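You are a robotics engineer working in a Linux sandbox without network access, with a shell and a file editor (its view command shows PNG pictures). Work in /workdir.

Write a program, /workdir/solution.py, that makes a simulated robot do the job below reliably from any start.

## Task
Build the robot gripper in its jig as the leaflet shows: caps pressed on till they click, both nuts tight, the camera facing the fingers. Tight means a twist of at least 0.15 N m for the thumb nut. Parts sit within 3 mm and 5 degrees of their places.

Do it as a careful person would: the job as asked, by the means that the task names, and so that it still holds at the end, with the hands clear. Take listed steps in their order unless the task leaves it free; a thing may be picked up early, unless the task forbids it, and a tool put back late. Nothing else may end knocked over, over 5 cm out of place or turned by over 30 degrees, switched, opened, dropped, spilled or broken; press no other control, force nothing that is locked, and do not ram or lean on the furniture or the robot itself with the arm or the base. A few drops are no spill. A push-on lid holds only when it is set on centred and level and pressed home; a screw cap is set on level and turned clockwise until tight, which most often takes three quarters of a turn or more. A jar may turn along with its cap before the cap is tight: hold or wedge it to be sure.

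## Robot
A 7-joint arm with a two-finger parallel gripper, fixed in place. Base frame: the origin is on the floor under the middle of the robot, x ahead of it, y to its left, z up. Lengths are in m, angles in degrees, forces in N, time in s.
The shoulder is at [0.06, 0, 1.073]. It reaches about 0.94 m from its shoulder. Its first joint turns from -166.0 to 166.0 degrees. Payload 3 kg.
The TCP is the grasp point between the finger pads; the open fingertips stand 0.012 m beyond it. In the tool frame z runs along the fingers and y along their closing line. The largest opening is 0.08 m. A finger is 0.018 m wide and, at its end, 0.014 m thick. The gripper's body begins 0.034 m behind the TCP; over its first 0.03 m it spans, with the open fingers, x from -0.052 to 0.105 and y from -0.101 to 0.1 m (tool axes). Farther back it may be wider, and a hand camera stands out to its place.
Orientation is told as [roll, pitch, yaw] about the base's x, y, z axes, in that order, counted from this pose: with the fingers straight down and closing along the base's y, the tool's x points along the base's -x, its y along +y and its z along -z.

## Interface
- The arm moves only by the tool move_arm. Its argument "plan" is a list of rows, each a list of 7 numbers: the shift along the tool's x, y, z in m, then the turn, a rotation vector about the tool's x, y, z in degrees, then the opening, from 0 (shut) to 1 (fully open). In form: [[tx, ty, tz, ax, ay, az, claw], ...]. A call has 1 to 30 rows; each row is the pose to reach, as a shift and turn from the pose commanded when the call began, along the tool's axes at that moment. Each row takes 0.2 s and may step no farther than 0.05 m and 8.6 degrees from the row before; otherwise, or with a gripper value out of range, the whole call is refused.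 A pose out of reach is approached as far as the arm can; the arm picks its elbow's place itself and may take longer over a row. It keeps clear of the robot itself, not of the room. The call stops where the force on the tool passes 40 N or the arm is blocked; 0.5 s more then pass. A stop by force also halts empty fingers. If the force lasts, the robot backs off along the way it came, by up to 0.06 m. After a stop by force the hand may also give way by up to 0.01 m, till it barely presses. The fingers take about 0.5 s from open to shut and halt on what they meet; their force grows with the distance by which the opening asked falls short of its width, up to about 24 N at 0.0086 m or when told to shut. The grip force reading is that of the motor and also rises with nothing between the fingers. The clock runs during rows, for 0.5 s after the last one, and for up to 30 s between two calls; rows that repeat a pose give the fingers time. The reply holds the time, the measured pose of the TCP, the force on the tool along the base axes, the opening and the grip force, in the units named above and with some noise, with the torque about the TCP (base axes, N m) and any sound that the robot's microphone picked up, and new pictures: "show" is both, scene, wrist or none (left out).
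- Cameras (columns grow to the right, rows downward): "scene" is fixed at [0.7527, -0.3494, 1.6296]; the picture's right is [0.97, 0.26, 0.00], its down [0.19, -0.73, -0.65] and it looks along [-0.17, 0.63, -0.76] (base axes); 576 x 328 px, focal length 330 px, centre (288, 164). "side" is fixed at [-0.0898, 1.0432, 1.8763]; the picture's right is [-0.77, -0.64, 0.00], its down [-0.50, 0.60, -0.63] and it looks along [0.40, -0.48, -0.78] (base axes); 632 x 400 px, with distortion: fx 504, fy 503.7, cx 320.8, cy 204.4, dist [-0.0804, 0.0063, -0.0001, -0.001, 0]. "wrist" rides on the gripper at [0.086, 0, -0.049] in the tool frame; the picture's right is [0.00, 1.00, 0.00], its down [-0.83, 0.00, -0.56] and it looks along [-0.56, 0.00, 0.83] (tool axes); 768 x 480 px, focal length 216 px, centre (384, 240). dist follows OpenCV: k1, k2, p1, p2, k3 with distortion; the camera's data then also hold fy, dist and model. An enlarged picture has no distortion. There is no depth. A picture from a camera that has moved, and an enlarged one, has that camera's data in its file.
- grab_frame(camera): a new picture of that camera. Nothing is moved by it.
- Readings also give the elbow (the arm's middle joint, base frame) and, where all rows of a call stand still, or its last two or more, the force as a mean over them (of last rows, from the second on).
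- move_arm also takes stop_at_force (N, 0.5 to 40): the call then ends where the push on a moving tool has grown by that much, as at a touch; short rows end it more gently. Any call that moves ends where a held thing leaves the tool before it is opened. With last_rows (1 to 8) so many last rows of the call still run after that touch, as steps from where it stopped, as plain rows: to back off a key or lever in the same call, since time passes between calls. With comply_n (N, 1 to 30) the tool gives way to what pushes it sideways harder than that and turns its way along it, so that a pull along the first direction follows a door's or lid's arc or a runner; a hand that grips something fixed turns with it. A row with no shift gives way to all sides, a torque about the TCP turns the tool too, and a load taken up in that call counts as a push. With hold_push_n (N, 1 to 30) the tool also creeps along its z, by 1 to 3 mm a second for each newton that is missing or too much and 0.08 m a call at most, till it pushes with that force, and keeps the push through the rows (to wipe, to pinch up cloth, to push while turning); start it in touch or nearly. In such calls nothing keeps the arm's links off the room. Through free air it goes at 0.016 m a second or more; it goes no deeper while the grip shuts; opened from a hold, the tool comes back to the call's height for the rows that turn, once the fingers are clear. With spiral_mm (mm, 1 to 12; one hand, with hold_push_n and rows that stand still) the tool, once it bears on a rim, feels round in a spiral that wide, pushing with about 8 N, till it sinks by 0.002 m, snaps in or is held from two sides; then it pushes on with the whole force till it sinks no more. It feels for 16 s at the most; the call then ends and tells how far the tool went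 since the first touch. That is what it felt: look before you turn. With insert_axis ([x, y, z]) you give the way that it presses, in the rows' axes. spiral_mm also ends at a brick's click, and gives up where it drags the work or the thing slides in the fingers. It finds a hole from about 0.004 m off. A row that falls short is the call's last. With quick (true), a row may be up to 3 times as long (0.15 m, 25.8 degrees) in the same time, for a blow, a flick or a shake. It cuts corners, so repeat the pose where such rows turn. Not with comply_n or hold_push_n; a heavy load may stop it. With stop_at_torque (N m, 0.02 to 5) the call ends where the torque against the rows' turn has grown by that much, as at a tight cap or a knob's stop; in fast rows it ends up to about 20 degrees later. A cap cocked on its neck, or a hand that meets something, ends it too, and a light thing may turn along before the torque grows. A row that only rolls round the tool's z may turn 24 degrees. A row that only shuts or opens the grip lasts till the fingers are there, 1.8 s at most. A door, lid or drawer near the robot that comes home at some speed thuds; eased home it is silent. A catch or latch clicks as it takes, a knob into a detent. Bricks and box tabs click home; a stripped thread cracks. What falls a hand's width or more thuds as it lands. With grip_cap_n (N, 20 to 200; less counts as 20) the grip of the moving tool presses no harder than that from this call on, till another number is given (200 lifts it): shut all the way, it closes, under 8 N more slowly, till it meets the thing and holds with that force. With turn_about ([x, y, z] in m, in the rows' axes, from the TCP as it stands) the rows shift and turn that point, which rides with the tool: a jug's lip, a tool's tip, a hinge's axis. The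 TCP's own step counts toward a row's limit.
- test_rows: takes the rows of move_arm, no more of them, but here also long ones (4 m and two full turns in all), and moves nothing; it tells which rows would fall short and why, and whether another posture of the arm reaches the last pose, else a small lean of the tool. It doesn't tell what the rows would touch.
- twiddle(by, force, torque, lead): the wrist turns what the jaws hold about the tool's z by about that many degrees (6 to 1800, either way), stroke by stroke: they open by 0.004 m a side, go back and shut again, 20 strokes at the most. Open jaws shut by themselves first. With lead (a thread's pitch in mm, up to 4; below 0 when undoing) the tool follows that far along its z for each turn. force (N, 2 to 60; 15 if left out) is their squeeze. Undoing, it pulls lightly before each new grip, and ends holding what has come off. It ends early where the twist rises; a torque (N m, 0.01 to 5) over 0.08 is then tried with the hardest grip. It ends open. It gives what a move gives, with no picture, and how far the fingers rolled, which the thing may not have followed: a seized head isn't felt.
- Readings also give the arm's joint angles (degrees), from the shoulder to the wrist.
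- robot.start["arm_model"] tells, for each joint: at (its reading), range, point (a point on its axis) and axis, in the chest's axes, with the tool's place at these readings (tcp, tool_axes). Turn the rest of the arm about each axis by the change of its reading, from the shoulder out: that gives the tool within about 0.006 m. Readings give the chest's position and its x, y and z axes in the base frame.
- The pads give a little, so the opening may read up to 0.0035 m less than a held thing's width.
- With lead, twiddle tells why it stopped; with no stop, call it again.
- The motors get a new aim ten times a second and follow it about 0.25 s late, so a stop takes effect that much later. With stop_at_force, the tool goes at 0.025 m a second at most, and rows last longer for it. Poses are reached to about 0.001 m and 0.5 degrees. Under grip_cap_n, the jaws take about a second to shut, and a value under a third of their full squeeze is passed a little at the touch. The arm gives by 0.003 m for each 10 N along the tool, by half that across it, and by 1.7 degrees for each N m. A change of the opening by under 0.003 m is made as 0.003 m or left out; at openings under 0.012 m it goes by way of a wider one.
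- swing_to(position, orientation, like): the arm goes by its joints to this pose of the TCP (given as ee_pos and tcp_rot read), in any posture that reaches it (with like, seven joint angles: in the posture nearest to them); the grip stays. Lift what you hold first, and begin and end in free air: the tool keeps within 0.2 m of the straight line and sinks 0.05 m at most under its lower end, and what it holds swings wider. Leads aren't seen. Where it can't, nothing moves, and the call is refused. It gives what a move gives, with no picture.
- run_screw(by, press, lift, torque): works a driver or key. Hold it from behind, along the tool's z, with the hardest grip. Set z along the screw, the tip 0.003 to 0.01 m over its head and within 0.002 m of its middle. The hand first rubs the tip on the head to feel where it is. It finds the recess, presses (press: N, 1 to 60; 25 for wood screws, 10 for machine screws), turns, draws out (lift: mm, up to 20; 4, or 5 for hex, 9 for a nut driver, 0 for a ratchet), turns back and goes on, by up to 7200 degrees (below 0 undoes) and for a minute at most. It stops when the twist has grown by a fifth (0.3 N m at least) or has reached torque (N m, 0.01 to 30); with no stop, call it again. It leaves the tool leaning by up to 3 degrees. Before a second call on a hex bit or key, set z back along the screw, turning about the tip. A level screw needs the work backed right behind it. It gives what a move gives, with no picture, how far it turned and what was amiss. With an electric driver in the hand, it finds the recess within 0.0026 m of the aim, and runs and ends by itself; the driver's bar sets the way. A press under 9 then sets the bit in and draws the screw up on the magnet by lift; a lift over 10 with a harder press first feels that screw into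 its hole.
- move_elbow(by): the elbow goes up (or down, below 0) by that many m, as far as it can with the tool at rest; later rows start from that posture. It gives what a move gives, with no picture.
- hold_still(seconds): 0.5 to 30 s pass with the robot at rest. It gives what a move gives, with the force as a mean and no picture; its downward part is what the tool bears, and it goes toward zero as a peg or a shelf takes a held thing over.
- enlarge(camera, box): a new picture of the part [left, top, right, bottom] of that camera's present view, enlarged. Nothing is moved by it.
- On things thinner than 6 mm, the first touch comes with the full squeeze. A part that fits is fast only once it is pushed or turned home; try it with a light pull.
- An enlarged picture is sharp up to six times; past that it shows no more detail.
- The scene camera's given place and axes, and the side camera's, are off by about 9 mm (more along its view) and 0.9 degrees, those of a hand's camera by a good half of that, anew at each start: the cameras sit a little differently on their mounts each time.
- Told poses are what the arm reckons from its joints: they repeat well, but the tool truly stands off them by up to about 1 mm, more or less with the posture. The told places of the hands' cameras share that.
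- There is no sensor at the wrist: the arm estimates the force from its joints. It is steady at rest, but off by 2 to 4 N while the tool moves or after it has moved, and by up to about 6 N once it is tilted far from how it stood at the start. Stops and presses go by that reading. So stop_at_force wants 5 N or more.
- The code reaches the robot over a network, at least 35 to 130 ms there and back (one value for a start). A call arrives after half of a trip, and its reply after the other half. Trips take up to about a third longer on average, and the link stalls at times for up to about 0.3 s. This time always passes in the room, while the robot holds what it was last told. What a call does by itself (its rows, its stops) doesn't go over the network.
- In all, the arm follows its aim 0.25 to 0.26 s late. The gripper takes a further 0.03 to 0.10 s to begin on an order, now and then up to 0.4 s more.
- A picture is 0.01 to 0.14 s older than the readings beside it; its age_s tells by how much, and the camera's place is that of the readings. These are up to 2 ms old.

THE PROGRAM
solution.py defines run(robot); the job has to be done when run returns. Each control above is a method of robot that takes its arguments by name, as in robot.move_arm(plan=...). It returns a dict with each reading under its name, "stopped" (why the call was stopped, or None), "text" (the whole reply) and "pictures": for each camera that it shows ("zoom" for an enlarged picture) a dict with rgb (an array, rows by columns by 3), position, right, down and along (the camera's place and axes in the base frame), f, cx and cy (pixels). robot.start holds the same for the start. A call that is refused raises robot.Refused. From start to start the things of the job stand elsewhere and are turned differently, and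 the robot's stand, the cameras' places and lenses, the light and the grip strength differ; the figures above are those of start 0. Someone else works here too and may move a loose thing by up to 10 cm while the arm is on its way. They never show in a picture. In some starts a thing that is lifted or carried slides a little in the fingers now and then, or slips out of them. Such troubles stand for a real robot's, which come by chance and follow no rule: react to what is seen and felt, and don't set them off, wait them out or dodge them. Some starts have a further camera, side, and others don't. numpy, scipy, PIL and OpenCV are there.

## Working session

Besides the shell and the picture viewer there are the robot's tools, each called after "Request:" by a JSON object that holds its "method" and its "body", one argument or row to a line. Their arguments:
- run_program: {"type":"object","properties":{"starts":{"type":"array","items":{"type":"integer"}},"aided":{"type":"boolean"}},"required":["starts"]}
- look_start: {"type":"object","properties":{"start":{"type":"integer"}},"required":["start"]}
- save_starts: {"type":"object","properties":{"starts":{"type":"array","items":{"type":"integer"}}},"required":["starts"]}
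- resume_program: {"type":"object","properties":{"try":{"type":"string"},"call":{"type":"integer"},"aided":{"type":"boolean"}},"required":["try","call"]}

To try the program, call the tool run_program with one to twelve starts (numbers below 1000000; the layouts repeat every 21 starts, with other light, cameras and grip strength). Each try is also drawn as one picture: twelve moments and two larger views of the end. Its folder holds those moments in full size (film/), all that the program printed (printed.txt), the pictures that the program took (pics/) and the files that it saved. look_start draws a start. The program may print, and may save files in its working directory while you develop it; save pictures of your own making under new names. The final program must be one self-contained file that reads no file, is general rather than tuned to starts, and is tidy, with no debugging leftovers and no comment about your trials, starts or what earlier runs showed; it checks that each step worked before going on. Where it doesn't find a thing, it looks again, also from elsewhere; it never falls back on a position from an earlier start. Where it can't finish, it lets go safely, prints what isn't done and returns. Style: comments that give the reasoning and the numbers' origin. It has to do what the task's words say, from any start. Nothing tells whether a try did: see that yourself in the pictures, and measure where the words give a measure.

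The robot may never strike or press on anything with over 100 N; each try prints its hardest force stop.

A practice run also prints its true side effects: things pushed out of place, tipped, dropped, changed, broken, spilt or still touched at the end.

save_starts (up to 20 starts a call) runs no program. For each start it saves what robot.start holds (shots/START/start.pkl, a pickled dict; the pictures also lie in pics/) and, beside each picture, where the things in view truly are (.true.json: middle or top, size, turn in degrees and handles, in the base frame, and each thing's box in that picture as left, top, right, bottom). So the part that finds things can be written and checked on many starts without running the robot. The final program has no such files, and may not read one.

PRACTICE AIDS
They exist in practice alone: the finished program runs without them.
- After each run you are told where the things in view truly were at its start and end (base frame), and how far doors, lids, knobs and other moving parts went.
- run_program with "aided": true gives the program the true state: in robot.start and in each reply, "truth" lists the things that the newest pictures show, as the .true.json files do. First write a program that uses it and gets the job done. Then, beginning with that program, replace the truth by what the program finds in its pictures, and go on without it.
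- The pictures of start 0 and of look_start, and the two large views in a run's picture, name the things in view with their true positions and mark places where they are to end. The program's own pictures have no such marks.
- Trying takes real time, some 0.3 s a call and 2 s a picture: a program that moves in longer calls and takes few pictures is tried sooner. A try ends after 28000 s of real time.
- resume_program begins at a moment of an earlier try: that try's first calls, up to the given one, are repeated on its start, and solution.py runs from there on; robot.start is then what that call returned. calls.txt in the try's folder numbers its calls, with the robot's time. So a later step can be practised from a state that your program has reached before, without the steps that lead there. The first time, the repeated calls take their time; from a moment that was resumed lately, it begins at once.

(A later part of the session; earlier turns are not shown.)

```bash
cd /workdir && cat src/60_plan.py src/65_grasp.py src/70_bench.py
```

```text
# ---------------------------------------------------------------- planning holds and ways

class Relief:
    """The height of whatever stands on the bench, grown sideways by margin, in cells of half a millimetre."""

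    def __init__(self, jig, things, margin=0.0):
        self.jig, self.to_cells = jig, np.diag([2.0, 2, 1, 1]) @ pose(*(100 - BENCH.min(0))) @ inv(jig)
        self.heights = np.zeros((2 * (np.ptp(BENCH, axis=0) + 200)).astype(int)[::-1], np.float32)
        self.heights[:max(0, round(2 * (95 - margin)))] = -200          # before the table's edge there is air
        solids = [apply(self.to_cells @ T, solid) for shape, T in things for solid in shape.solids]
        for solid in sorted(solids, key=lambda solid: solid[:, 2].max()):
            outline, top = cv2.convexHull((16 * solid[:, :2]).astype(np.int32)), float(solid[:, 2].max())
            cv2.fillConvexPoly(self.heights, outline, top, shift=4)
            if margin:
                cv2.polylines(self.heights, [outline], True, top, round(4 * margin), shift=4)

    def depths(self, T, points):
        """How deep each of these points, at pose T, is under the relief."""
        cells = apply(self.to_cells @ T, points)
        index = np.clip(np.rint(cells[..., :2]).astype(int), 0, np.array(self.heights.shape[::-1]) - 1)
        return self.heights[index[..., 1], index[..., 0]] - cells[..., 2]

    def rise(self, T, points):
        """How far these points, at pose T, have to be raised to be clear of everything (below 0: they are)."""
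        return float(self.depths(T, points).max())

    def route(self, start, end, radius):
        """Points of the ground plan over which a load of this radius can be carried low.

        Should it slip, it then falls only a little way and on the open table, not into the jig or over the edge.
        """
        heights = np.maximum(self.heights[::20, ::20], 0)
        index = np.arange(heights.size).reshape(heights.shape)
        spots = apply(inv(self.to_cells), level(20 * np.c_[index.ravel() % len(index.T), index.ravel() // len(index.T)], 0))
        plan = apply(inv(self.jig), spots)[:, :2]
        lift = np.maximum(swell(heights, radius / 10), swell(heights, 9) - 46)      # the body is 46 mm over the tips
        on_jig = ((plan > PLATE.min(0) - 20) & (plan < PLATE.max(0) + 20)).all(1)
        beyond = np.maximum(BENCH[0, 1] + 50 - plan[:, 1], np.linalg.norm(spots[:, :2] - SHOULDER[:2], axis=1) - 740)
        cost = 1 + lift.ravel() / 15 + 6 * on_jig + np.maximum(beyond, 0) / 4
        a, b = (np.concatenate([part.ravel() for part in parts]) for parts in (
            (index[:-1], index[:, :-1], index[:-1, :-1], index[:-1, 1:]),
            (index[1:], index[:, 1:], index[1:, 1:], index[1:, :-1])))
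        graph = coo_matrix(((cost[a] + cost[b]) * np.linalg.norm(plan[a] - plan[b], axis=1), (a, b)), (cost.size,) * 2)
        first, last = (np.linalg.norm(spots[:, :2] - point[:2], axis=1).argmin() for point in (start, end))
        onward, path = csgraph.dijkstra(graph, False, last, True)[1], [first]
        while path[-1] != last:
            path.append(onward[path[-1]])
        return [spots[path[k:k + 5], :2].mean(0) for k in range(len(path) - 4)]


def skin(x0, x1, y0, y1, z, spacing, filled=True):
    """Points on a level rectangle, or only on its rim."""
    axes = [np.linspace(a, b, math.ceil((b - a) / spacing) + 1) for a, b in ((x0, x1), (y0, y1))]
    grid = np.stack(np.meshgrid(*axes), -1).reshape(-1, 2)
    return level(grid if filled else grid[np.isin(grid[:, 0], (x0, x1)) | np.isin(grid[:, 1], (y0, y1))], z)


@functools.lru_cache(maxsize=256)
def hand_points(narrowest, widest, margin):
    """Points of what the hand sweeps between two openings, in the tool's axes, grown sideways by margin.

    Felt against the jig's posts, a finger is 14.7 mm thick over its last 15 mm and then swells by 0.57 mm a mm.
    """
    points = []
    for height in (0, 3, 7, 11, 15, 18, 21, 24, 27, 30, 34, 38):
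        half, thick = 8.8 + 0.04 * height + margin, 14.7 + 0.57 * max(height - 15, 0) + margin
        finger = skin(-half, half, narrowest / 2, widest / 2 + thick, TIP + 0.7 - height, 2.5, height == 0)
        points += [finger, finger * (1, -1, 1)]
    m = 2 + margin
    points += [skin(-22 - m, 22 + m, -102 - m, 102 + m, -32, 3.3),             # body
               skin(-33 - m, 33 + m, -104 - m, 104 + m, -43, 4, False),
               skin(-55 - m, 105 + m, -104 - m, 104 + m, -75, 12, False),
               skin(-52 - m, -20, -22 - m, 22 + m, -38, 4),                    # cable box
               skin(20, 68, -16 - m, 16 + m, -46, 4), skin(66 - m, 105 + m, -16 - m, 16 + m, -31, 4)]      # camera
    points += [level(ring(0, 0, 65 + m), z) for z in (-110, -150, -200)]       # wrist
    return np.concatenate(points)


def in_reach(T):
    """The arm's links span 0.719 m to the wrist, which is 0.207 m behind the TCP and 0.088 m to the side."""
    flange = T[:3, 3] - 207 * T[:3, 2] - SHOULDER
    along = flange @ T[:3, 2]
    span = math.hypot(along, math.sqrt(max(flange @ flange - along ** 2, 0)) - 88)
    return span < 709 and -98 < unpack(T)[5] < 188       # the last joint ends at about -105 and 195 degrees


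def way(relief, start, end, points, clearance, via=None):
    """Poses from start to end: straight up, across with this clearance under these points of the tool, and down.

    Over the points `via` it follows the relief closely; a straight way doesn't come down again before its end.
    """
    path = [start] + between(start, end, clearance / 3, 2.5, via or ())
    if len(path) < 4:                        # hardly a move: the relief's own margin covers it
        return between(start, end, clearance / 2) + [end] * 2
    along = np.r_[0, np.cumsum([max(np.linalg.norm(b[:2, 3] - a[:2, 3]), 4) for a, b in zip(path, path[1:])])]
    need = np.array([T[2, 3] + relief.rise(T, points) + clearance for T in path])
    need[[0, -1]] = np.maximum(need[[0, -1]], (start[2, 3], end[2, 3]))
    z = (need - np.maximum(np.abs(along[:, None] - along) - clearance, 0)).max(1)    # rises early, at 45 degrees
    if not via:
        z = np.minimum(np.maximum.accumulate(z), np.maximum.accumulate(z[::-1])[::-1])
    over = [shifted(T, z=height - T[2, 3]) for T, height in zip(path, z)]
    up, down = between(start, over[0], clearance), between(over[-1], end, clearance / 2)
    # The arm follows a quarter of a second late; a repeated pose keeps it from cutting a corner.
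    return up + over[:1] + over[3::3] + over[-1:] * 2 + down + [end] * 2


# A grasp: the hold, the tool's pose in the part's axes, the way back from there, its cost, the opening that it comes
# with and, if it suits the part's seat, the turn of the part in that seat.
Grasp = collections.namedtuple("Grasp", "hold tool back cost opening turn", defaults=(0, None))


@functools.lru_cache(maxsize=64)
def grasps(kind, up=(0.0, 0.0, 1.0), pitches=(0, 15, -15, 30, -30, 45)):
    """All ways of putting the tool on the holds of a part in whose axes `up` points up.

    The hand can set a part down with up to 45 degrees of pitch, so for a fallen part it leans toward the part's top.
    """
    out = []
    for hold in kind.holds:
        depths = [(hold.depth, 0)] if up[2] > 0.98 else [(hold.depth + 2.5, 0), (hold.depth, 0.5), (hold.depth / 2, 2)]
        for closing in hold.closings:
            lean = math.degrees(math.asin(min(abs(np.dot(closing, up)), 1)))
            if lean > 25:
                continue
            axes, side = pose(*hold.middle), np.cross(closing, up) / np.linalg.norm(np.cross(closing, up))
            axes[:3, :3] = np.transpose([side, closing, np.cross(side, closing)])
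            for pitch, (depth, shy), aside in itertools.product(pitches, depths, {0, -hold.leeway, hold.leeway}):
                # A pitched fingertip meets the part with its low corner, so that corner goes toward the middle.
                corner = math.copysign(8.8, pitch)
                tool = axes @ tool_pose(corner * (1 - abs(pitch) / 45) + aside, 0, -depth, 0, pitch) @ pose(corner, 0, -TIP)
                cost = hold.cost + shy + abs(pitch) / 8 + 0.7 * abs(aside) + lean / 5
                out.append(Grasp(hold, tool, axes[:3, 2], cost + max(tilt_of(tool @ DOWN) - 47, 0) / 3))
    return out


# The gap between each finger and the part, the room kept round the fingers, and the cost of having no more.
ROOMS = ((5.0, 5.0, 0.0), (4.0, 2.5, 0.6), (3.0, 1.5, 1.4), (2.2, 0.9, 3.0))


def roomiest(relief, T, width, slide=0.0, own=None):
    """(cost, opening, rise) of the roomiest way to stand at T with open jaws, raised by `slide` at most; or None.

    own: the shape of the part between the jaws and the tool's pose in its axes, if that has to be missed too.
    """
    if not in_reach(T):
        return None
    options = []
    for gap, margin, cost in ROOMS:
        points = hand_points(width + 2.4, width + 2 * gap, margin)
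        rise = max(relief.rise(T, points), 0.0)
        if rise <= slide and not (own and own[0].contains(apply(own[1], points[points[:, 2] > -40]), 0.3).any()):
            options.append((cost + 0.5 * rise + abs(unpack(T)[5] - 30) / 150, width + 2 * gap, rise))
            if rise == 0:
                break
    return min(options, default=None)


def suited_grasps(relief, step):
    """The upright grasps that leave the hand room at a step's seat."""
    out, rooms, seat = [], {}, relief.jig @ step.seat
    for grasp in grasps(step.kind, pitches=(0,)):
        options = []
        for yaw in range(0, 360, step.kind.period or 10):
            T = seat @ pose(yaw=yaw) @ grasp.tool
            key = grasp.hold, tuple(np.rint(T[:2].ravel() * 20))
            if key not in rooms:
                rooms[key] = roomiest(relief, T, grasp.hold.width, step.slide)
            if rooms[key]:
                options.append((rooms[key][0], yaw))
        if options:
            out.append(grasp._replace(cost=grasp.cost + min(options)[0], turn=pose(yaw=min(options)[1])))
    return out


def best_grasp(relief, kind, T, options, doubt=0.0):
    """The best of these grasps for a part at pose T, with its opening and whole cost; None if none has room.

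    doubt: a random cost of up to so much on each, so that a grasp that has failed isn't chosen again and again.
    """
    best = None
    for cost, grasp in sorted(((grasp.cost + doubt * CHANCE.random(), grasp) for grasp in options), key=lambda o: o[0]):
        if best and cost >= best.cost:
            break
        room = roomiest(relief, T @ grasp.tool, grasp.hold.width, own=(kind.shape, grasp.tool))
        if room and (not best or cost + room[0] < best.cost):
            best = grasp._replace(opening=room[1], cost=cost + room[0])
    return best


def resting_place(jig, things, kind, tool, width, here, suited):
    """(pose, opening, drop) for setting down a part, held at `tool` in its axes, so that it is better to take anew.

    It is stood upright if the hand can turn it so far (at the table's edge, where the camera can hang below the
    top), else as nearly so as may be; a part that is upside down gets there by way of its side.
    """
    relief, crowd, lean = Relief(jig, things), Relief(jig, things, 45), lean_of(tool @ DOWN)
    angle = float(np.linalg.norm(lean))
    spots = apply(jig, level(np.mgrid[-510:511:30, -170:191:20].reshape(2, -1).T, 0))
    spots = spots[np.abs(np.linalg.norm(spots[:, :2] - SHOULDER[:2], axis=1) - 590) < 160]
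    distances = np.linalg.norm(spots[:, :2] - here[:2], axis=1)
    for tumble in (0, 70, 80, 90, angle) if angle > 40 else (0,):
        if abs(angle - tumble) > 56:
            continue
        stance = twist([0, 0, 0, *(-lean * tumble / max(angle, 1))])
        heights = apply(stance, kind.shape.corners)[:, 2]
        stance = shifted(stance, *-apply(stance, kind.middle)[:2], -heights.min())
        room = max(15, np.ptp(heights)) if tumble else 15                # to fall over in
        again = grasps(kind, tuple(stance[2, :3].round(3))) if tumble else sorted(suited, key=lambda g: g.cost)[:80]
        free, best, ideal = Relief(jig, things, room), None, min(grasp.cost for grasp in again)
        for k, yaw in itertools.product(np.argsort(distances), range(0, 360, 20)):
            if best and distances[k] / 100 > best[0] - ideal - 0.8:
                break
            T = pose(*spots[k], yaw) @ stance
            edge = apply(inv(jig) @ T, kind.shape.corners)[:, 1].min() - BENCH[0, 1]
            if edge < room or free.rise(T, kind.body[::3]) > 0.5:
                continue
            down = roomiest(relief, T @ tool, width, 6 if kind.middle[2] < 20 else 1)    # tall parts bear no drop
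            grasp = down and best_grasp(relief, kind, T, again)
            if grasp:
                cost = down[0] + grasp.cost + distances[k] / 100 + max(60 - edge, 0) / 30
                cost += 2.5 * (crowd.rise(T, kind.body[::3]) > 0.5)      # it might be in another part's way
                if not best or cost < best[0]:
                    best = cost, T, *down[1:]
        if best:
            return best[1:]
    return None


# ---------------------------------------------------------------- knowing the bench

TABLE = 735.0                                # a first guess; the calibration measures it
SURE = 0.55                                  # a sighting that scores less may be a shadow or another part
FOUND = 0.62                                 # a close fit has a support of 0.7 or more if right, about 0.4 if wrong
Loose = collections.namedtuple("Loose", "score kind T")      # a part seen from close by scores 1


class GiveUp(Exception):
    """The job can't be taken any further."""


def overlap(a, b):
    """Do two sightings claim the same piece of the table?"""
    plans = [cv2.convexHull(apply(part.T, part.kind.shape.corners)[:, :2].astype(np.float32)) for part in (a, b)]
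    return cv2.intersectConvexConvex(*plans)[0] > 0.25 * min(cv2.contourArea(plan) for plan in plans)


def around(point, radius):
    return level(rect(-radius, radius, -radius, radius), 0) + point


def middle_of(part):
    return apply(part.T, part.kind.middle)


class Bench:
    """What stands where, and the looking that keeps this up to date."""

    def __init__(self, arm):
        self.arm, self.jig, self.fixtures, self.loose, self.built = arm, None, [], [], []

    def things(self, without=None, least=0.0, steps=None):
        """(shape, pose) of everything known, with the gripper built as far as it is, or as far as `steps`."""
        return ([(JIG, self.jig)] + self.fixtures
                + [(step.kind.shape, self.jig @ step.seat) for step in (self.built if steps is None else steps)]
                + [(part.kind.shape, part.T) for part in self.loose if part is not without and part.score >= least])

    def needed(self):
        return list(dict.fromkeys(step.kind for step in STEPS if step not in self.built))

    def stands(self, part):
        return tilt_of(part.T) < 3 and abs(part.T[2, 3] - self.jig[2, 3]) < 2.5

    def forget(self, *parts):
        self.loose = [other for other in self.loose if not any(other is part for part in parts)]

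    def place(self, kind, T):
        """Notes a part whose pose is known for sure, in place of whatever was guessed to be there."""
        part = Loose(1.0, kind, T)
        self.forget(*(other for other in self.loose if overlap(other, part) and (other.kind is kind or other.score < 1)))
        self.loose.append(part)
        return part

    def travel(self, T, opening=None, load=None):
        """Takes the tool over everything known to T, or to as low above it as is safe. False if it was stopped.

        load: points of the held part in the tool's axes. On the move the arm strays by up to half a row's length,
        so it leaves close quarters slowly, and its further rows are no longer than its clearance.
        """
        arm, relief = self.arm, Relief(self.jig, self.things(), 8)
        widths = round(arm.width), round(arm.width if opening is None else opening)
        points = hand_points(min(widths), max(widths), 0.0)
        points = points if load is None else np.r_[points, load]
        start, end = (shifted(U, z=max(relief.rise(U, points) + 12, 0)) for U in (arm.T, T))
        if load is not None:
            via = relief.route(start[:3, 3], end[:3, 3], min(np.linalg.norm(load[:, :2], axis=1).max(), 50))
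            return arm.follow(between(arm.T, start, 6) + way(relief, start, end, points, 17, via))
        if start[2, 3] > arm.T[2, 3] + 5 and not arm.follow(between(arm.T, start, 6)):
            return False
        arm.opening = arm.opening if opening is None else opening
        return arm.follow(way(relief, start, end, points, 40))

    def overhead(self, place, yaw, pitch=8.0):
        """A tool pose at this place and yaw, or as near to them as the arm's reach allows."""
        out = place[:2] - SHOULDER[:2]
        x, y = SHOULDER[:2] + out * min(1.0, (790 - 0.3 * (place[2] - TABLE)) / np.linalg.norm(out))
        turn = np.clip(wrap(yaw - azimuth(place) - 45) + 45, -90, 180)
        return tool_pose(x, y, place[2], azimuth(place) + turn, pitch)

    def set_up(self):
        """Finds the jig, and uses it to find out how the hand's camera really sits."""
        arm = self.arm
        arm.go(shifted(arm.T, z=max(0.0, TABLE + 300 - arm.T[2, 3])))
        scene = told_pose(arm.robot.start["pictures"]["scene"])      # that camera looks at the place of work
        aim = scene[:3, 3] + scene[:3, 2] * (TABLE - scene[2, 3]) / scene[2, 2]
        radius, close = np.clip(np.linalg.norm(aim[:2] - SHOULDER[:2]) - 20, 400, 700), None
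        for turn in (0, -20, 20, -45, 45, -80, 80):
            way_out = azimuth(aim) + turn
            arm.go(tool_pose(*(SHOULDER[:2] + radius * heading(way_out)), TABLE + 300, way_out, 8))
            if close is None:
                arm.grip(30)
                close = arm.look(apply(arm.T, box(-12, 12, -32, 32, -10, 14)))
                arm.mount = find_jaws(close, arm.mount)
                arm.grip(80)
            jig = find_jig(arm.look(), TABLE)
            if jig is not None and self.calibrate(pose(*jig[:2, 3], TABLE, yaw_of(jig)), close):
                return
        raise GiveUp("the jig wasn't found")

    def calibrate(self, jig, close):
        arm, views, middle = self.arm, [], apply(jig, (0, 20, 135))
        for yaw in azimuth(middle) + np.array([-80, 5, 90, 170]):
            arm.go(tool_pose(*(middle[:2] + 10 * heading(yaw)), middle[2], yaw))
            views.append(arm.look(apply(jig, JIG.corners)))
        arm.go(shifted(arm.T, z=165))
        mount, jig, support = calibrate(arm.mount, jig, views, close)
        if support > 0.6:
            arm.mount, self.jig = mount, jig
        return self.jig is not None

    def find_fixtures(self):
        """The leaflet, the poster, the spool and the stand: the hand must miss them, and their colours mislead."""
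        arm, pictures, missing = self.arm, [], list(FIXTURES)
        for stands in ((200, -200), (380, 0, -380)):
            for x in stands:
                arm.go(self.overhead(apply(self.jig, (x, 0, 330)), yaw_of(self.jig) + 90, -25))
                pictures.append(arm.look())
            for fixture in list(missing):
                shape, near, swing = fixture
                T = find_fixture(pictures, shape, self.jig @ pose(*near), swing)
                if T is not None:
                    self.fixtures.append((shape, T))
                    missing.remove(fixture)
            if not missing:
                break

    def survey(self, turn=0.0, spot=None):
        """Pictures from above: one of what is round a spot, or else eight of the whole bench."""
        if spot is not None:
            foot = np.r_[spot[:2], self.jig[2, 3]]
            self.travel(self.overhead(foot + (0, 0, 240), azimuth(foot) + 30 + turn), 80)
            yield self.arm.look(around(foot, 170))
            return
        for x in (-420, -140, 140, 420):
            self.travel(self.overhead(apply(self.jig, (x, 35, 340)), yaw_of(self.jig) + 90 + turn), 80)
            for near, far in ((-205, 70), (-10, 265)):
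                yield self.arm.look(apply(self.jig, level(rect(x - 190, x + 190, near, far), 0)))

    def review(self, picture):
        """Brings the list of the parts that stand on the table up to date with what a picture shows."""
        def in_view(part):
            points = apply(inv(picture.camera) @ part.T, part.kind.shape.points[::8])
            hidden = [shape.hides(inv(T)[:3, 3], apply(inv(T), points), 0)
                      for shape, T in picture.blockers(self.things(part))]
            return picture.inside(picture.pixels(points), 4).all() and np.any(hidden, axis=0).mean() < 0.2

        def rated(score, kind, T):           # a part that is still where it was keeps its better score
            there = [part.score for part in due if part.kind is kind and np.abs(part.T - T).max() < 4
                     and abs(wrap(yaw_of(part.T) - yaw_of(T), kind.period or 1)) < 8]
            return Loose(max([score] + there) if score > 0.25 else score, kind, T)

        due = [part for part in self.loose if self.stands(part) and in_view(part)]
        self.forget(*due)
        for least in (SURE, 0.3):            # the sure ones first: they may hide others, or be taken for them
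            found = [rated(*found) for found in find_parts(picture, self.jig, self.things(), self.needed())]
            for part in sorted(found, key=lambda part: -part.score):
                if part.score > least and not any(overlap(part, other) for other in self.loose):
                    self.loose.append(part)

    def refit(self, part, picture, guesses):
        """A loose part as its edges in a close picture place it; None, and it is forgotten, if they don't."""
        self.forget(part)
        kind, view, fits = part.kind, inv(picture.camera), []
        blockers = picture.blockers(self.things())
        spread = [2, 2, 0.6, 0, 0, 4 * bool(kind.period)] if self.stands(part) else [2, 2, 0.7, 1.5, 1.5, 3]
        for T in guesses:
            middle = apply(T, kind.middle)
            fit = Fit([(picture, kind.shape, lambda x: view @ about(middle, twist(x)) @ T, blockers)], spread,
                      (3, 2, 1.2, 0.7, 0.45))
            fits.append((fit.share, fit.support, about(middle, twist(fit.x)) @ T))
        _, support, T = max(fits, key=lambda fit: fit[0])
        return self.place(kind, T) if support > FOUND else None

    def confirm(self, part):
        """A loose part as it lies now, seen from close by: someone may have moved it. None if it isn't found."""
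        kind, middle = part.kind, middle_of(part)
        picture = self.arm.look(np.r_[around(middle, 50), apply(part.T, kind.shape.corners)])
        self.review(picture)
        rivals = [other for other in self.loose if overlap(other, part) and (other.kind is kind or other.score < SURE)]
        self.forget(*rivals)
        guesses = [part.T] + [other.T for other in rivals if other.kind is kind and other is not part]
        if self.stands(part):
            guesses += [T @ pose(yaw=yaw) for T in guesses for yaw in kind.twins]
        found = self.refit(part, picture, guesses)
        if not found:                        # what the picture made of it may be a part that has been knocked over
            self.forget(*(other for other in self.loose if other.kind is kind and other.score < SURE))
        return found

    def inspect(self, kind, point, guesses=(), least=SURE):
        """A part that lies any way up near this point, from three close pictures; None if there is none."""
        pictures = []
        for turn in (-65, 45, 155):
            self.travel(self.overhead(point + (0, 0, 85), azimuth(point) + turn, 0), 80)
            pictures.append(self.arm.look(around(point, kind.radius + 25)))
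        support, T = find_pose(pictures, Relief(self.jig, self.things(least=least)), self.things(least=least),
                               kind, point, guesses)
        return self.place(kind, T) if support > FOUND else None

    def search(self, kind, spot=None):
        """Finds a part that has fallen or been moved by the patches of its colour that nothing known accounts for.

        It looks round a spot, or else over the whole bench; the last time also at what was taken for other parts.
        """
        for turn, least in ((0, SURE), (75, SURE), (-75, 1.0)):
            known, leads, tried = self.things(least=least), [], []
            relief = Relief(self.jig, known)
            for picture in self.survey(turn, spot):
                colours = Colours(picture, self.jig, known)
                for blob in colours.blobs(kind.colour):
                    ray = np.array([colours.on_level(blob.mean(0), colours.table + z) for z in range(108, 0, -4)])
                    point = ray[np.argmax(relief.depths(np.eye(4), ray) > -10)]
                    odd = abs(math.log(len(blob) / colours.scale ** 2 / kind.area))
                    if odd < 2:
                        leads.append((odd + (0 if spot is None else np.linalg.norm((point - spot)[:2]) / 150), point))
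            for _, point in sorted(leads, key=lambda lead: lead[0]):
                if len(tried) < 3 and all(np.linalg.norm(point - other) > 25 for other in tried):
                    tried.append(point)
                    part = self.inspect(kind, point, least=least)
                    if part:
                        return part
        return None

    def measure(self, picture, others):
        """The poses of the jig (None) and the built parts as the arm must reckon them from where it now stands.

        The arm errs by up to 1 mm with its posture, and each part has some 0.5 mm of play in its seat.
        """
        view, focus = inv(picture.camera), apply(self.jig, (0, 0, 50))
        things = {None: (JIG, self.jig), **{step: (step.kind.shape, self.jig @ step.seat) for step in self.built}}

        def placed(step, x):
            T = about(focus, twist(x[:6])) @ things[step][1]
            k = 6 + 3 * self.built.index(step) if step else 0
            return T @ pose(x[k], x[k + 1], 0, x[k + 2]) if step else T

        sights = [(picture, things[step][0], lambda x, step=step: view @ placed(step, x),
                   picture.blockers([thing for key, thing in things.items() if key is not step] + others))
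                  for step in things]
        play = [value for step in self.built for value in (0.7, 0.7, 1.5 * bool(step.kind.period))]
        fit = Fit(sights, [0.8, 0.8, 0.6, 0.1, 0.1, 0.2] + play, (3.5, 2.5, 1.8, 1.2, 0.7, 0.45))
        return {step: placed(step, fit.x) for step in things}


def seat_among(step, seen):
    """A step's seat, given where its hosts were seen."""
    ends = [apply(seen[host] @ (inv(host.seat) if host else np.eye(4)) @ step.seat, point) for point, host in step.hosts]
    nominal = seen[None] @ step.seat
    (x, y, _), (dx, dy, _) = apply(inv(nominal), ends[0]), nominal[:3, :3].T @ (ends[1] - ends[0])
    due = step.hosts[1][0]
    return nominal @ pose(x, y, 0, math.degrees(math.atan2(dy, dx) - math.atan2(due[1], due[0])))
```

```bash
cd /workdir && cat src/80_job.py src/85_build.py
```

```text
# ---------------------------------------------------------------- handling the parts

class Lost(Exception):
    """The part has left the jaws."""


class Hand:
    """Takes up loose parts, carries them and sets them down, and knows how they sit in the jaws."""

    def __init__(self, robot):
        self.arm = Arm(robot)
        self.bench = Bench(self.arm)
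        self.kind = self.grasp = self.held = None        # what is in the jaws, by which grasp, its pose in the tool
        self.doubt, self._suited = 0.0, {}

    def suited(self, kind):
        """The grasps that suit the next seat for a part of this kind."""
        step = next(step for step in STEPS if step.kind is kind and step not in self.bench.built)
        if step not in self._suited:
            then = self.bench.things(least=np.inf, steps=STEPS[:STEPS.index(step)])
            self._suited[step] = suited_grasps(Relief(self.bench.jig, then), step)
        return self._suited[step]

    def choose(self, part, steps=None, direct=True):
        """A grasp that also suits the seat if there is one, else any that gets the part up; None if none does."""
        relief, kind = Relief(self.bench.jig, self.bench.things(part, steps=steps)), part.kind
        options = self.suited(kind) if direct and tilt_of(part.T) < 25 else []
        return (best_grasp(relief, kind, part.T, options, self.doubt)
                or best_grasp(relief, kind, part.T, grasps(kind, tuple(part.T[2, :3].round(2))), self.doubt))

    def pick(self, part):
        """True once the part is in the jaws. It is looked at from above, and again when they stand round it."""
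        arm, bench, kind, spot = self.arm, self.bench, part.kind, middle_of(part)
        grasp = self.choose(part)
        bench.travel(part.T @ grasp.tool @ pose(z=-75), grasp.opening)
        part = bench.confirm(part)
        for _ in range(3):
            grasp = part and self.choose(part)
            if not grasp:
                break
            target, corners = part.T @ grasp.tool, apply(part.T, kind.shape.corners)
            back = part.T[:3, :3] @ grasp.back * (corners[:, 2].max() - target[2, 3] + TIP + 5)
            if not bench.travel(shifted(target, *back), grasp.opening):
                return False
            arm.feel(target, 3, TOUCH)
            part = bench.refit(part, arm.look(np.r_[corners, around(target[:3, 3], 16)]), [part.T])
            if part and self.close_on(part, grasp):
                return True
        if not part:
            bench.search(kind, spot)
        return False

    def close_on(self, part, grasp):
        """Shuts the jaws if they stand within 2 mm and 2.5 degrees of the grasp. True if they then hold its width."""
        arm, seen = self.arm, inv(self.arm.T) @ part.T
        off = apply(seen, grasp.hold.middle) - apply(inv(grasp.tool), grasp.hold.middle)
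        if np.abs(off).max() > 2 or (seen @ grasp.tool)[1, 1] < math.cos(math.radians(2.5)):
            return False
        arm.grip(0)
        if abs(arm.width - grasp.hold.width + 0.5) > 3:
            arm.grip(grasp.opening)
            return False
        self.bench.forget(part)
        self.kind, self.grasp, self.held = part.kind, grasp, shifted(inv(grasp.tool), off[0], 0, off[2])
        return True

    def still_held(self):
        if self.arm.width < self.grasp.hold.width - 6 or "left the tool" in self.arm.stopped:
            raise Lost

    def recover(self):
        """Looks for a part that has slipped out: it lies near where the hand has stopped."""
        arm, kind, spot = self.arm, self.kind, apply(self.arm.T @ self.held, self.kind.middle)
        self.kind = None
        arm.go(shifted(arm.T, z=80), 10)
        return self.bench.search(kind, spot) or self.bench.search(kind)

    def carry(self, T):
        """Takes the held part to the pose T. False if the arm didn't get there."""
        arm, goal = self.arm, T @ inv(self.held)
        arrived = self.bench.travel(goal, load=apply(self.held, self.kind.body))
        self.still_held()
        if arrived and arm.T[2, 3] > goal[2, 3] + 2:
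            arm.feel(goal, 4, TOUCH)
            self.still_held()
        return arrived

    def look_at_held(self, *more):
        """Finds the part's pose in the jaws anew, for it may have slid or tipped. The picture, if it shows the part."""
        kind, view = self.kind, inv(self.arm.mount)
        picture = self.arm.look(np.concatenate([apply(self.arm.T @ self.held, kind.shape.corners), *more]))
        pivot = apply(self.held, self.grasp.hold.middle)
        sights = [(picture, kind.shape, lambda x: view @ about(pivot, twist(x)) @ self.held, picture.blockers([]))]
        fit = Fit(sights, [0.5, 0.3, 0.4, 0.7, 1.0, 1.5 * bool(kind.period)])
        starts = [fit.x]
        if fit.support < 0.8:
            starts += [(x, 0, z, 0, tip, 0) for x in (-4, 0, 4) for z in (0, 3, 6, 9) for tip in range(-24, 25, 6)]
        slid = max((Fit(sights, [4, 0.4, 5, 1.5, 15, 2 * bool(kind.period)], start=start) for start in starts),
                   key=lambda fit: fit.count)
        if slid.count > 1.03 * fit.count or np.abs(fit.x[[0, 2, 4]] / (0.8, 0.8, 1.5)).max() > 1:
            fit = slid
        if fit.support < 0.5:
            return None
        self.held = about(pivot, twist(fit.x)) @ self.held
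        return picture

    def put_down(self):
        """Sets the held part on a free spot, turned so that it can be taken anew by a grasp that suits its seat."""
        arm, bench, kind = self.arm, self.bench, self.kind
        for _ in range(3):
            held = self.held
            plan = resting_place(bench.jig, bench.things(steps=STEPS), kind, inv(held), self.grasp.hold.width,
                                 apply(arm.T @ held, kind.middle), self.suited(kind))
            if plan is None:
                raise GiveUp(f"there is no room to set down the {kind.name}")
            T, opening, drop = plan
            if self.carry(shifted(T, z=16)):
                self.look_at_held()
                change = untwist(about(-np.asarray(self.grasp.hold.middle), inv(held) @ self.held))
                if np.abs(change[:3]).max() < 2 and np.abs(change[3:]).max() < 5:
                    break
        arm.feel(shifted(T, z=drop or -1.0) @ inv(self.held), 1.5, TOUCH)
        self.still_held()
        self.let_go(opening)
        if tilt_of(T) < 3:
            bench.place(kind, T)
        else:
            bench.search(kind, apply(T, kind.middle))

    def let_go(self, opening):
        arm = self.arm
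        top = apply(arm.T @ self.held, self.kind.shape.corners)[:, 2].max()
        arm.grip(min(opening, self.grasp.opening))
        arm.feel(shifted(arm.T, z=top + TIP + 8 - arm.T[2, 3]), 4, 15)
        self.kind = None


# ---------------------------------------------------------------- building the gripper

def sits(kind, T, seat):
    """Is a part at pose T in its seat? The limits stay inside the task's 3 mm and 5 degrees."""
    off = inv(seat) @ T
    if np.linalg.norm(apply(off, kind.middle) - kind.middle) > 2.5:
        return False
    if not kind.period:                      # a pin or stud keeps it straight; a picture tells its tilt only roughly
        return tilt_of(off) < 10
    return tilt_of(off) < 4.5 and abs(wrap(yaw_of(off), kind.period)) < 4.5


class Builder(Hand):
    """Fetches each part in the leaflet's order, sets it in its seat and checks it."""

    def build(self):
        bench = self.bench
        bench.set_up()
        bench.find_fixtures()
        for picture in bench.survey():
            bench.review(picture)
        for step in STEPS:
            self.do(step)

    def do(self, step):
        self.doubt = 0.0
        for attempt in range(16):
            part = (attempt < 6 and self.shut_in()) or self.next_part(step)
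            try:
                if not self.pick(part):
                    self.doubt += 1.0
                elif part.kind is not step.kind or self.grasp.turn is None or not self.insert(step):
                    self.put_down()
                elif self.check(step):
                    self.bench.built.append(step)
                    return
            except Lost:
                self.recover()
        raise GiveUp(f"the {step.name} couldn't be fitted")

    def shut_in(self):
        """A part that is to be moved now, since the growing gripper would leave no room to take it in its turn."""
        bench = self.bench
        for part in bench.loose:
            turns = [k for k, step in enumerate(STEPS) if step.kind is part.kind and step not in bench.built]
            if turns and part.score > SURE and np.linalg.norm(middle_of(part) - bench.jig[:3, 3]) < 280:
                now, then = (self.choose(part, steps, False) for steps in (None, STEPS[:turns[-1]]))
                if now and (not then or then.cost > max(now.cost + 2, 7) + self.doubt):
                    return part
        return None

    def next_part(self, step):
        """The nearest part for a step that can be got hold of, or else a part that lies in the way of one."""
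        def nearest(parts, point):
            return sorted(parts, key=lambda part: (part.score < SURE, np.linalg.norm(middle_of(part) - point)))

        bench = self.bench
        for last in (False, True):
            parts = nearest((part for part in bench.loose if part.kind is step.kind), (bench.jig @ step.seat)[:3, 3])
            neighbours = [other for part in parts for other in nearest(bench.loose, middle_of(part))
                          if other.kind in bench.needed() and np.linalg.norm(middle_of(other) - middle_of(part)) < 130]
            for part in parts + neighbours:
                if self.choose(part):
                    return part
            bench.forget(*parts)
            if last or not bench.search(step.kind):
                raise GiveUp(f"no {step.kind.name} " + ("can be got hold of" if parts else "was found"))

    def insert(self, step):
        """True once the held part is in its seat and let go; False if it is still held and has to be taken anew."""
        arm, bench, kind, grasp = self.arm, self.bench, self.kind, self.grasp
        planned, relief = bench.jig @ step.seat @ grasp.turn, Relief(bench.jig, bench.things())
        for attempt in range(4):
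            picture = self.carry(shifted(planned, z=step.entry + 18)) and self.look_at_held(
                apply(planned, kind.shape.corners), around(apply(planned, grasp.hold.middle), 25))
            room = roomiest(relief, planned @ inv(self.held), grasp.hold.width, step.slide + 1)
            if not picture or not room or tilt_of(planned @ inv(self.held) @ DOWN) > (7 if step.catch else 12):
                return False
            seen = bench.measure(picture, [(kind.shape, arm.T @ self.held)])
            seat = seat_among(step, seen) @ grasp.turn
            if self.lower(step, seat, max(room[2], step.catch), attempt > 0):
                break
            arm.feel(shifted(seat, z=step.entry + 6) @ inv(self.held), 3, 15)
            self.still_held()
        else:
            return False
        if kind is CAP:
            self.press(seat, room[1])
        elif kind is NUT:
            self.tighten(seat, room[1])
        else:
            if kind is PAD:
                self.centre(seen[None] @ step.seat)
            self.let_go(room[1])
        arm.go(shifted(arm.T, z=apply(seat, grasp.hold.middle)[2] + 58 - arm.T[2, 3]), 10)
        return True

    def lower(self, step, seat, gap, feel_round):
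        """Lowers the held part to `gap` mm over its seat. False if it stands on something higher up."""
        arm, home = self.arm, seat @ inv(self.held)
        for height, stride, force in ((step.entry + 9, 2, TOUCH), (step.entry + 2.5, 2, TOUCH), (gap - 1, 1.2, 8)):
            arm.feel(shifted(home, z=height), stride, force)
            self.still_held()
        if feel_round and arm.T[2, 3] - home[2, 3] > gap + 2.5:
            arm.follow([arm.T] * 3, hold_push_n=8, spiral_mm=3)
            self.still_held()
        return arm.T[2, 3] - home[2, 3] < gap + 2.5

    def centre(self, place):
        """Draws a finger, which has some 3 degrees of play on its pins, to its place by the pad that is now in it."""
        off = place[:3, 3] - (self.arm.T @ self.held)[:3, 3]
        if np.linalg.norm(off[:2]) > 1.2:
            self.arm.feel(shifted(self.arm.T, *off[:2]), 1, 8)

    def upright_over(self, seat, height):
        """The tool's pose on a seat's axis with the fingertips so high over it, turned as it is now."""
        return tool_pose(*seat[:2, 3], seat[2, 3] + height + TIP, yaw_of(self.arm.T @ DOWN))

    def press(self, seat, opening):
        """Presses a cap on till it clicks, which takes about 20 N; if it doesn't, again with the shut fingertips."""
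        arm = self.arm
        arm.sounds.clear()
        arm.feel(shifted(arm.T, z=-10), 0.7, 26)
        self.let_go(opening)
        for force in (28, 34):
            if any(word in sound for sound in arm.sounds for word in ("snap", "click")):
                break
            arm.grip(0)
            arm.feel(self.upright_over(seat, 0), 0.8, force)
            arm.go(self.upright_over(seat, 20), 4)

    def tighten(self, seat, opening):
        """Screws a nut down its six turns of 0.8 mm, until it has twice stood a twist well over the 0.15 N m asked."""
        arm, hold = self.arm, self.grasp.hold
        arm.grip(opening)
        arm.feel(self.upright_over(seat, hold.middle[2] - hold.depth + 5), 1, TOUCH)
        arm.grip(0)
        arm.feel(shifted(arm.T, z=-1.5), 1, TOUCH)
        wound, stood = arm.last_joint, 0
        for _ in range(8):                   # a call makes about three turns
            arm.read(self.arm.robot.twiddle(by=1800, force=60, torque=0.25, lead=0.8))
            stood = stood + 1 if "torque asked for" in arm.stopped else 0
            if stood == 2:
                break
        self.kind, arm.opening = None, arm.width
        clear = shifted(arm.T, z=25)
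        arm.follow([shifted(arm.T, z=z) for z in range(5, 26, 5)]
                   + [clear @ pose(yaw=yaw) for yaw in np.linspace(0, wound - arm.last_joint, 16)])      # unwinds
        if stood < 2:
            raise GiveUp("a nut can't be made tight")

    def check(self, step):
        """Looks whether a part sits in its seat. If it doesn't, it is noted where it lies, as a loose part."""
        arm, bench, kind = self.arm, self.bench, step.kind
        nominal = bench.jig @ step.seat
        picture = arm.look(np.r_[apply(nominal, kind.shape.corners), around(apply(nominal, kind.middle), 40)])
        seat = seat_among(step, bench.measure(picture, [(kind.shape, nominal)]))
        view, middle = inv(picture.camera), apply(seat, kind.middle)
        sights = [(picture, kind.shape, lambda x: view @ about(middle, twist(x)) @ seat, picture.blockers(bench.things()))]
        fit = max((Fit(sights, [1, 1, 4, 2, 2, 3 * bool(kind.period)], start=[0, 0, z, 0, 0, 0]) for z in range(0, 13, 3)),
                  key=lambda fit: fit.count)
        T = about(middle, twist(fit.x)) @ seat
        if fit.support > FOUND and sits(kind, T, seat):
            return True
        part = bench.inspect(kind, middle, [seat, T])
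        if part and sits(kind, part.T, seat):
            bench.forget(part)
            return True
        if not part and fit.support > 0.45 and sits(kind, T, seat):      # faint, but where it was felt to go home
            return True
        if not part:
            bench.search(kind, middle)
        return False

    def withdraw(self):
        """Leaves the bench with empty jaws, well above the work."""
        arm = self.arm
        if self.kind:
            try:
                self.put_down()
            except (GiveUp, Lost):
                arm.feel(shifted(arm.T, z=TABLE - arm.T[2, 3]), 4, TOUCH)
                arm.grip(arm.width + 8)
        arm.go(shifted(arm.T, z=max(TABLE + 320 - arm.T[2, 3], 0)), 15)


def run(robot):
    builder = Builder(robot)
    try:
        builder.build()
    except (GiveUp, robot.Refused) as reason:
        print("Stopped:", reason)
    builder.withdraw()
    left = [step.name for step in STEPS if step not in builder.bench.built]
    print("Not done: " + ", ".join(left) if left else "The gripper is built.")
```

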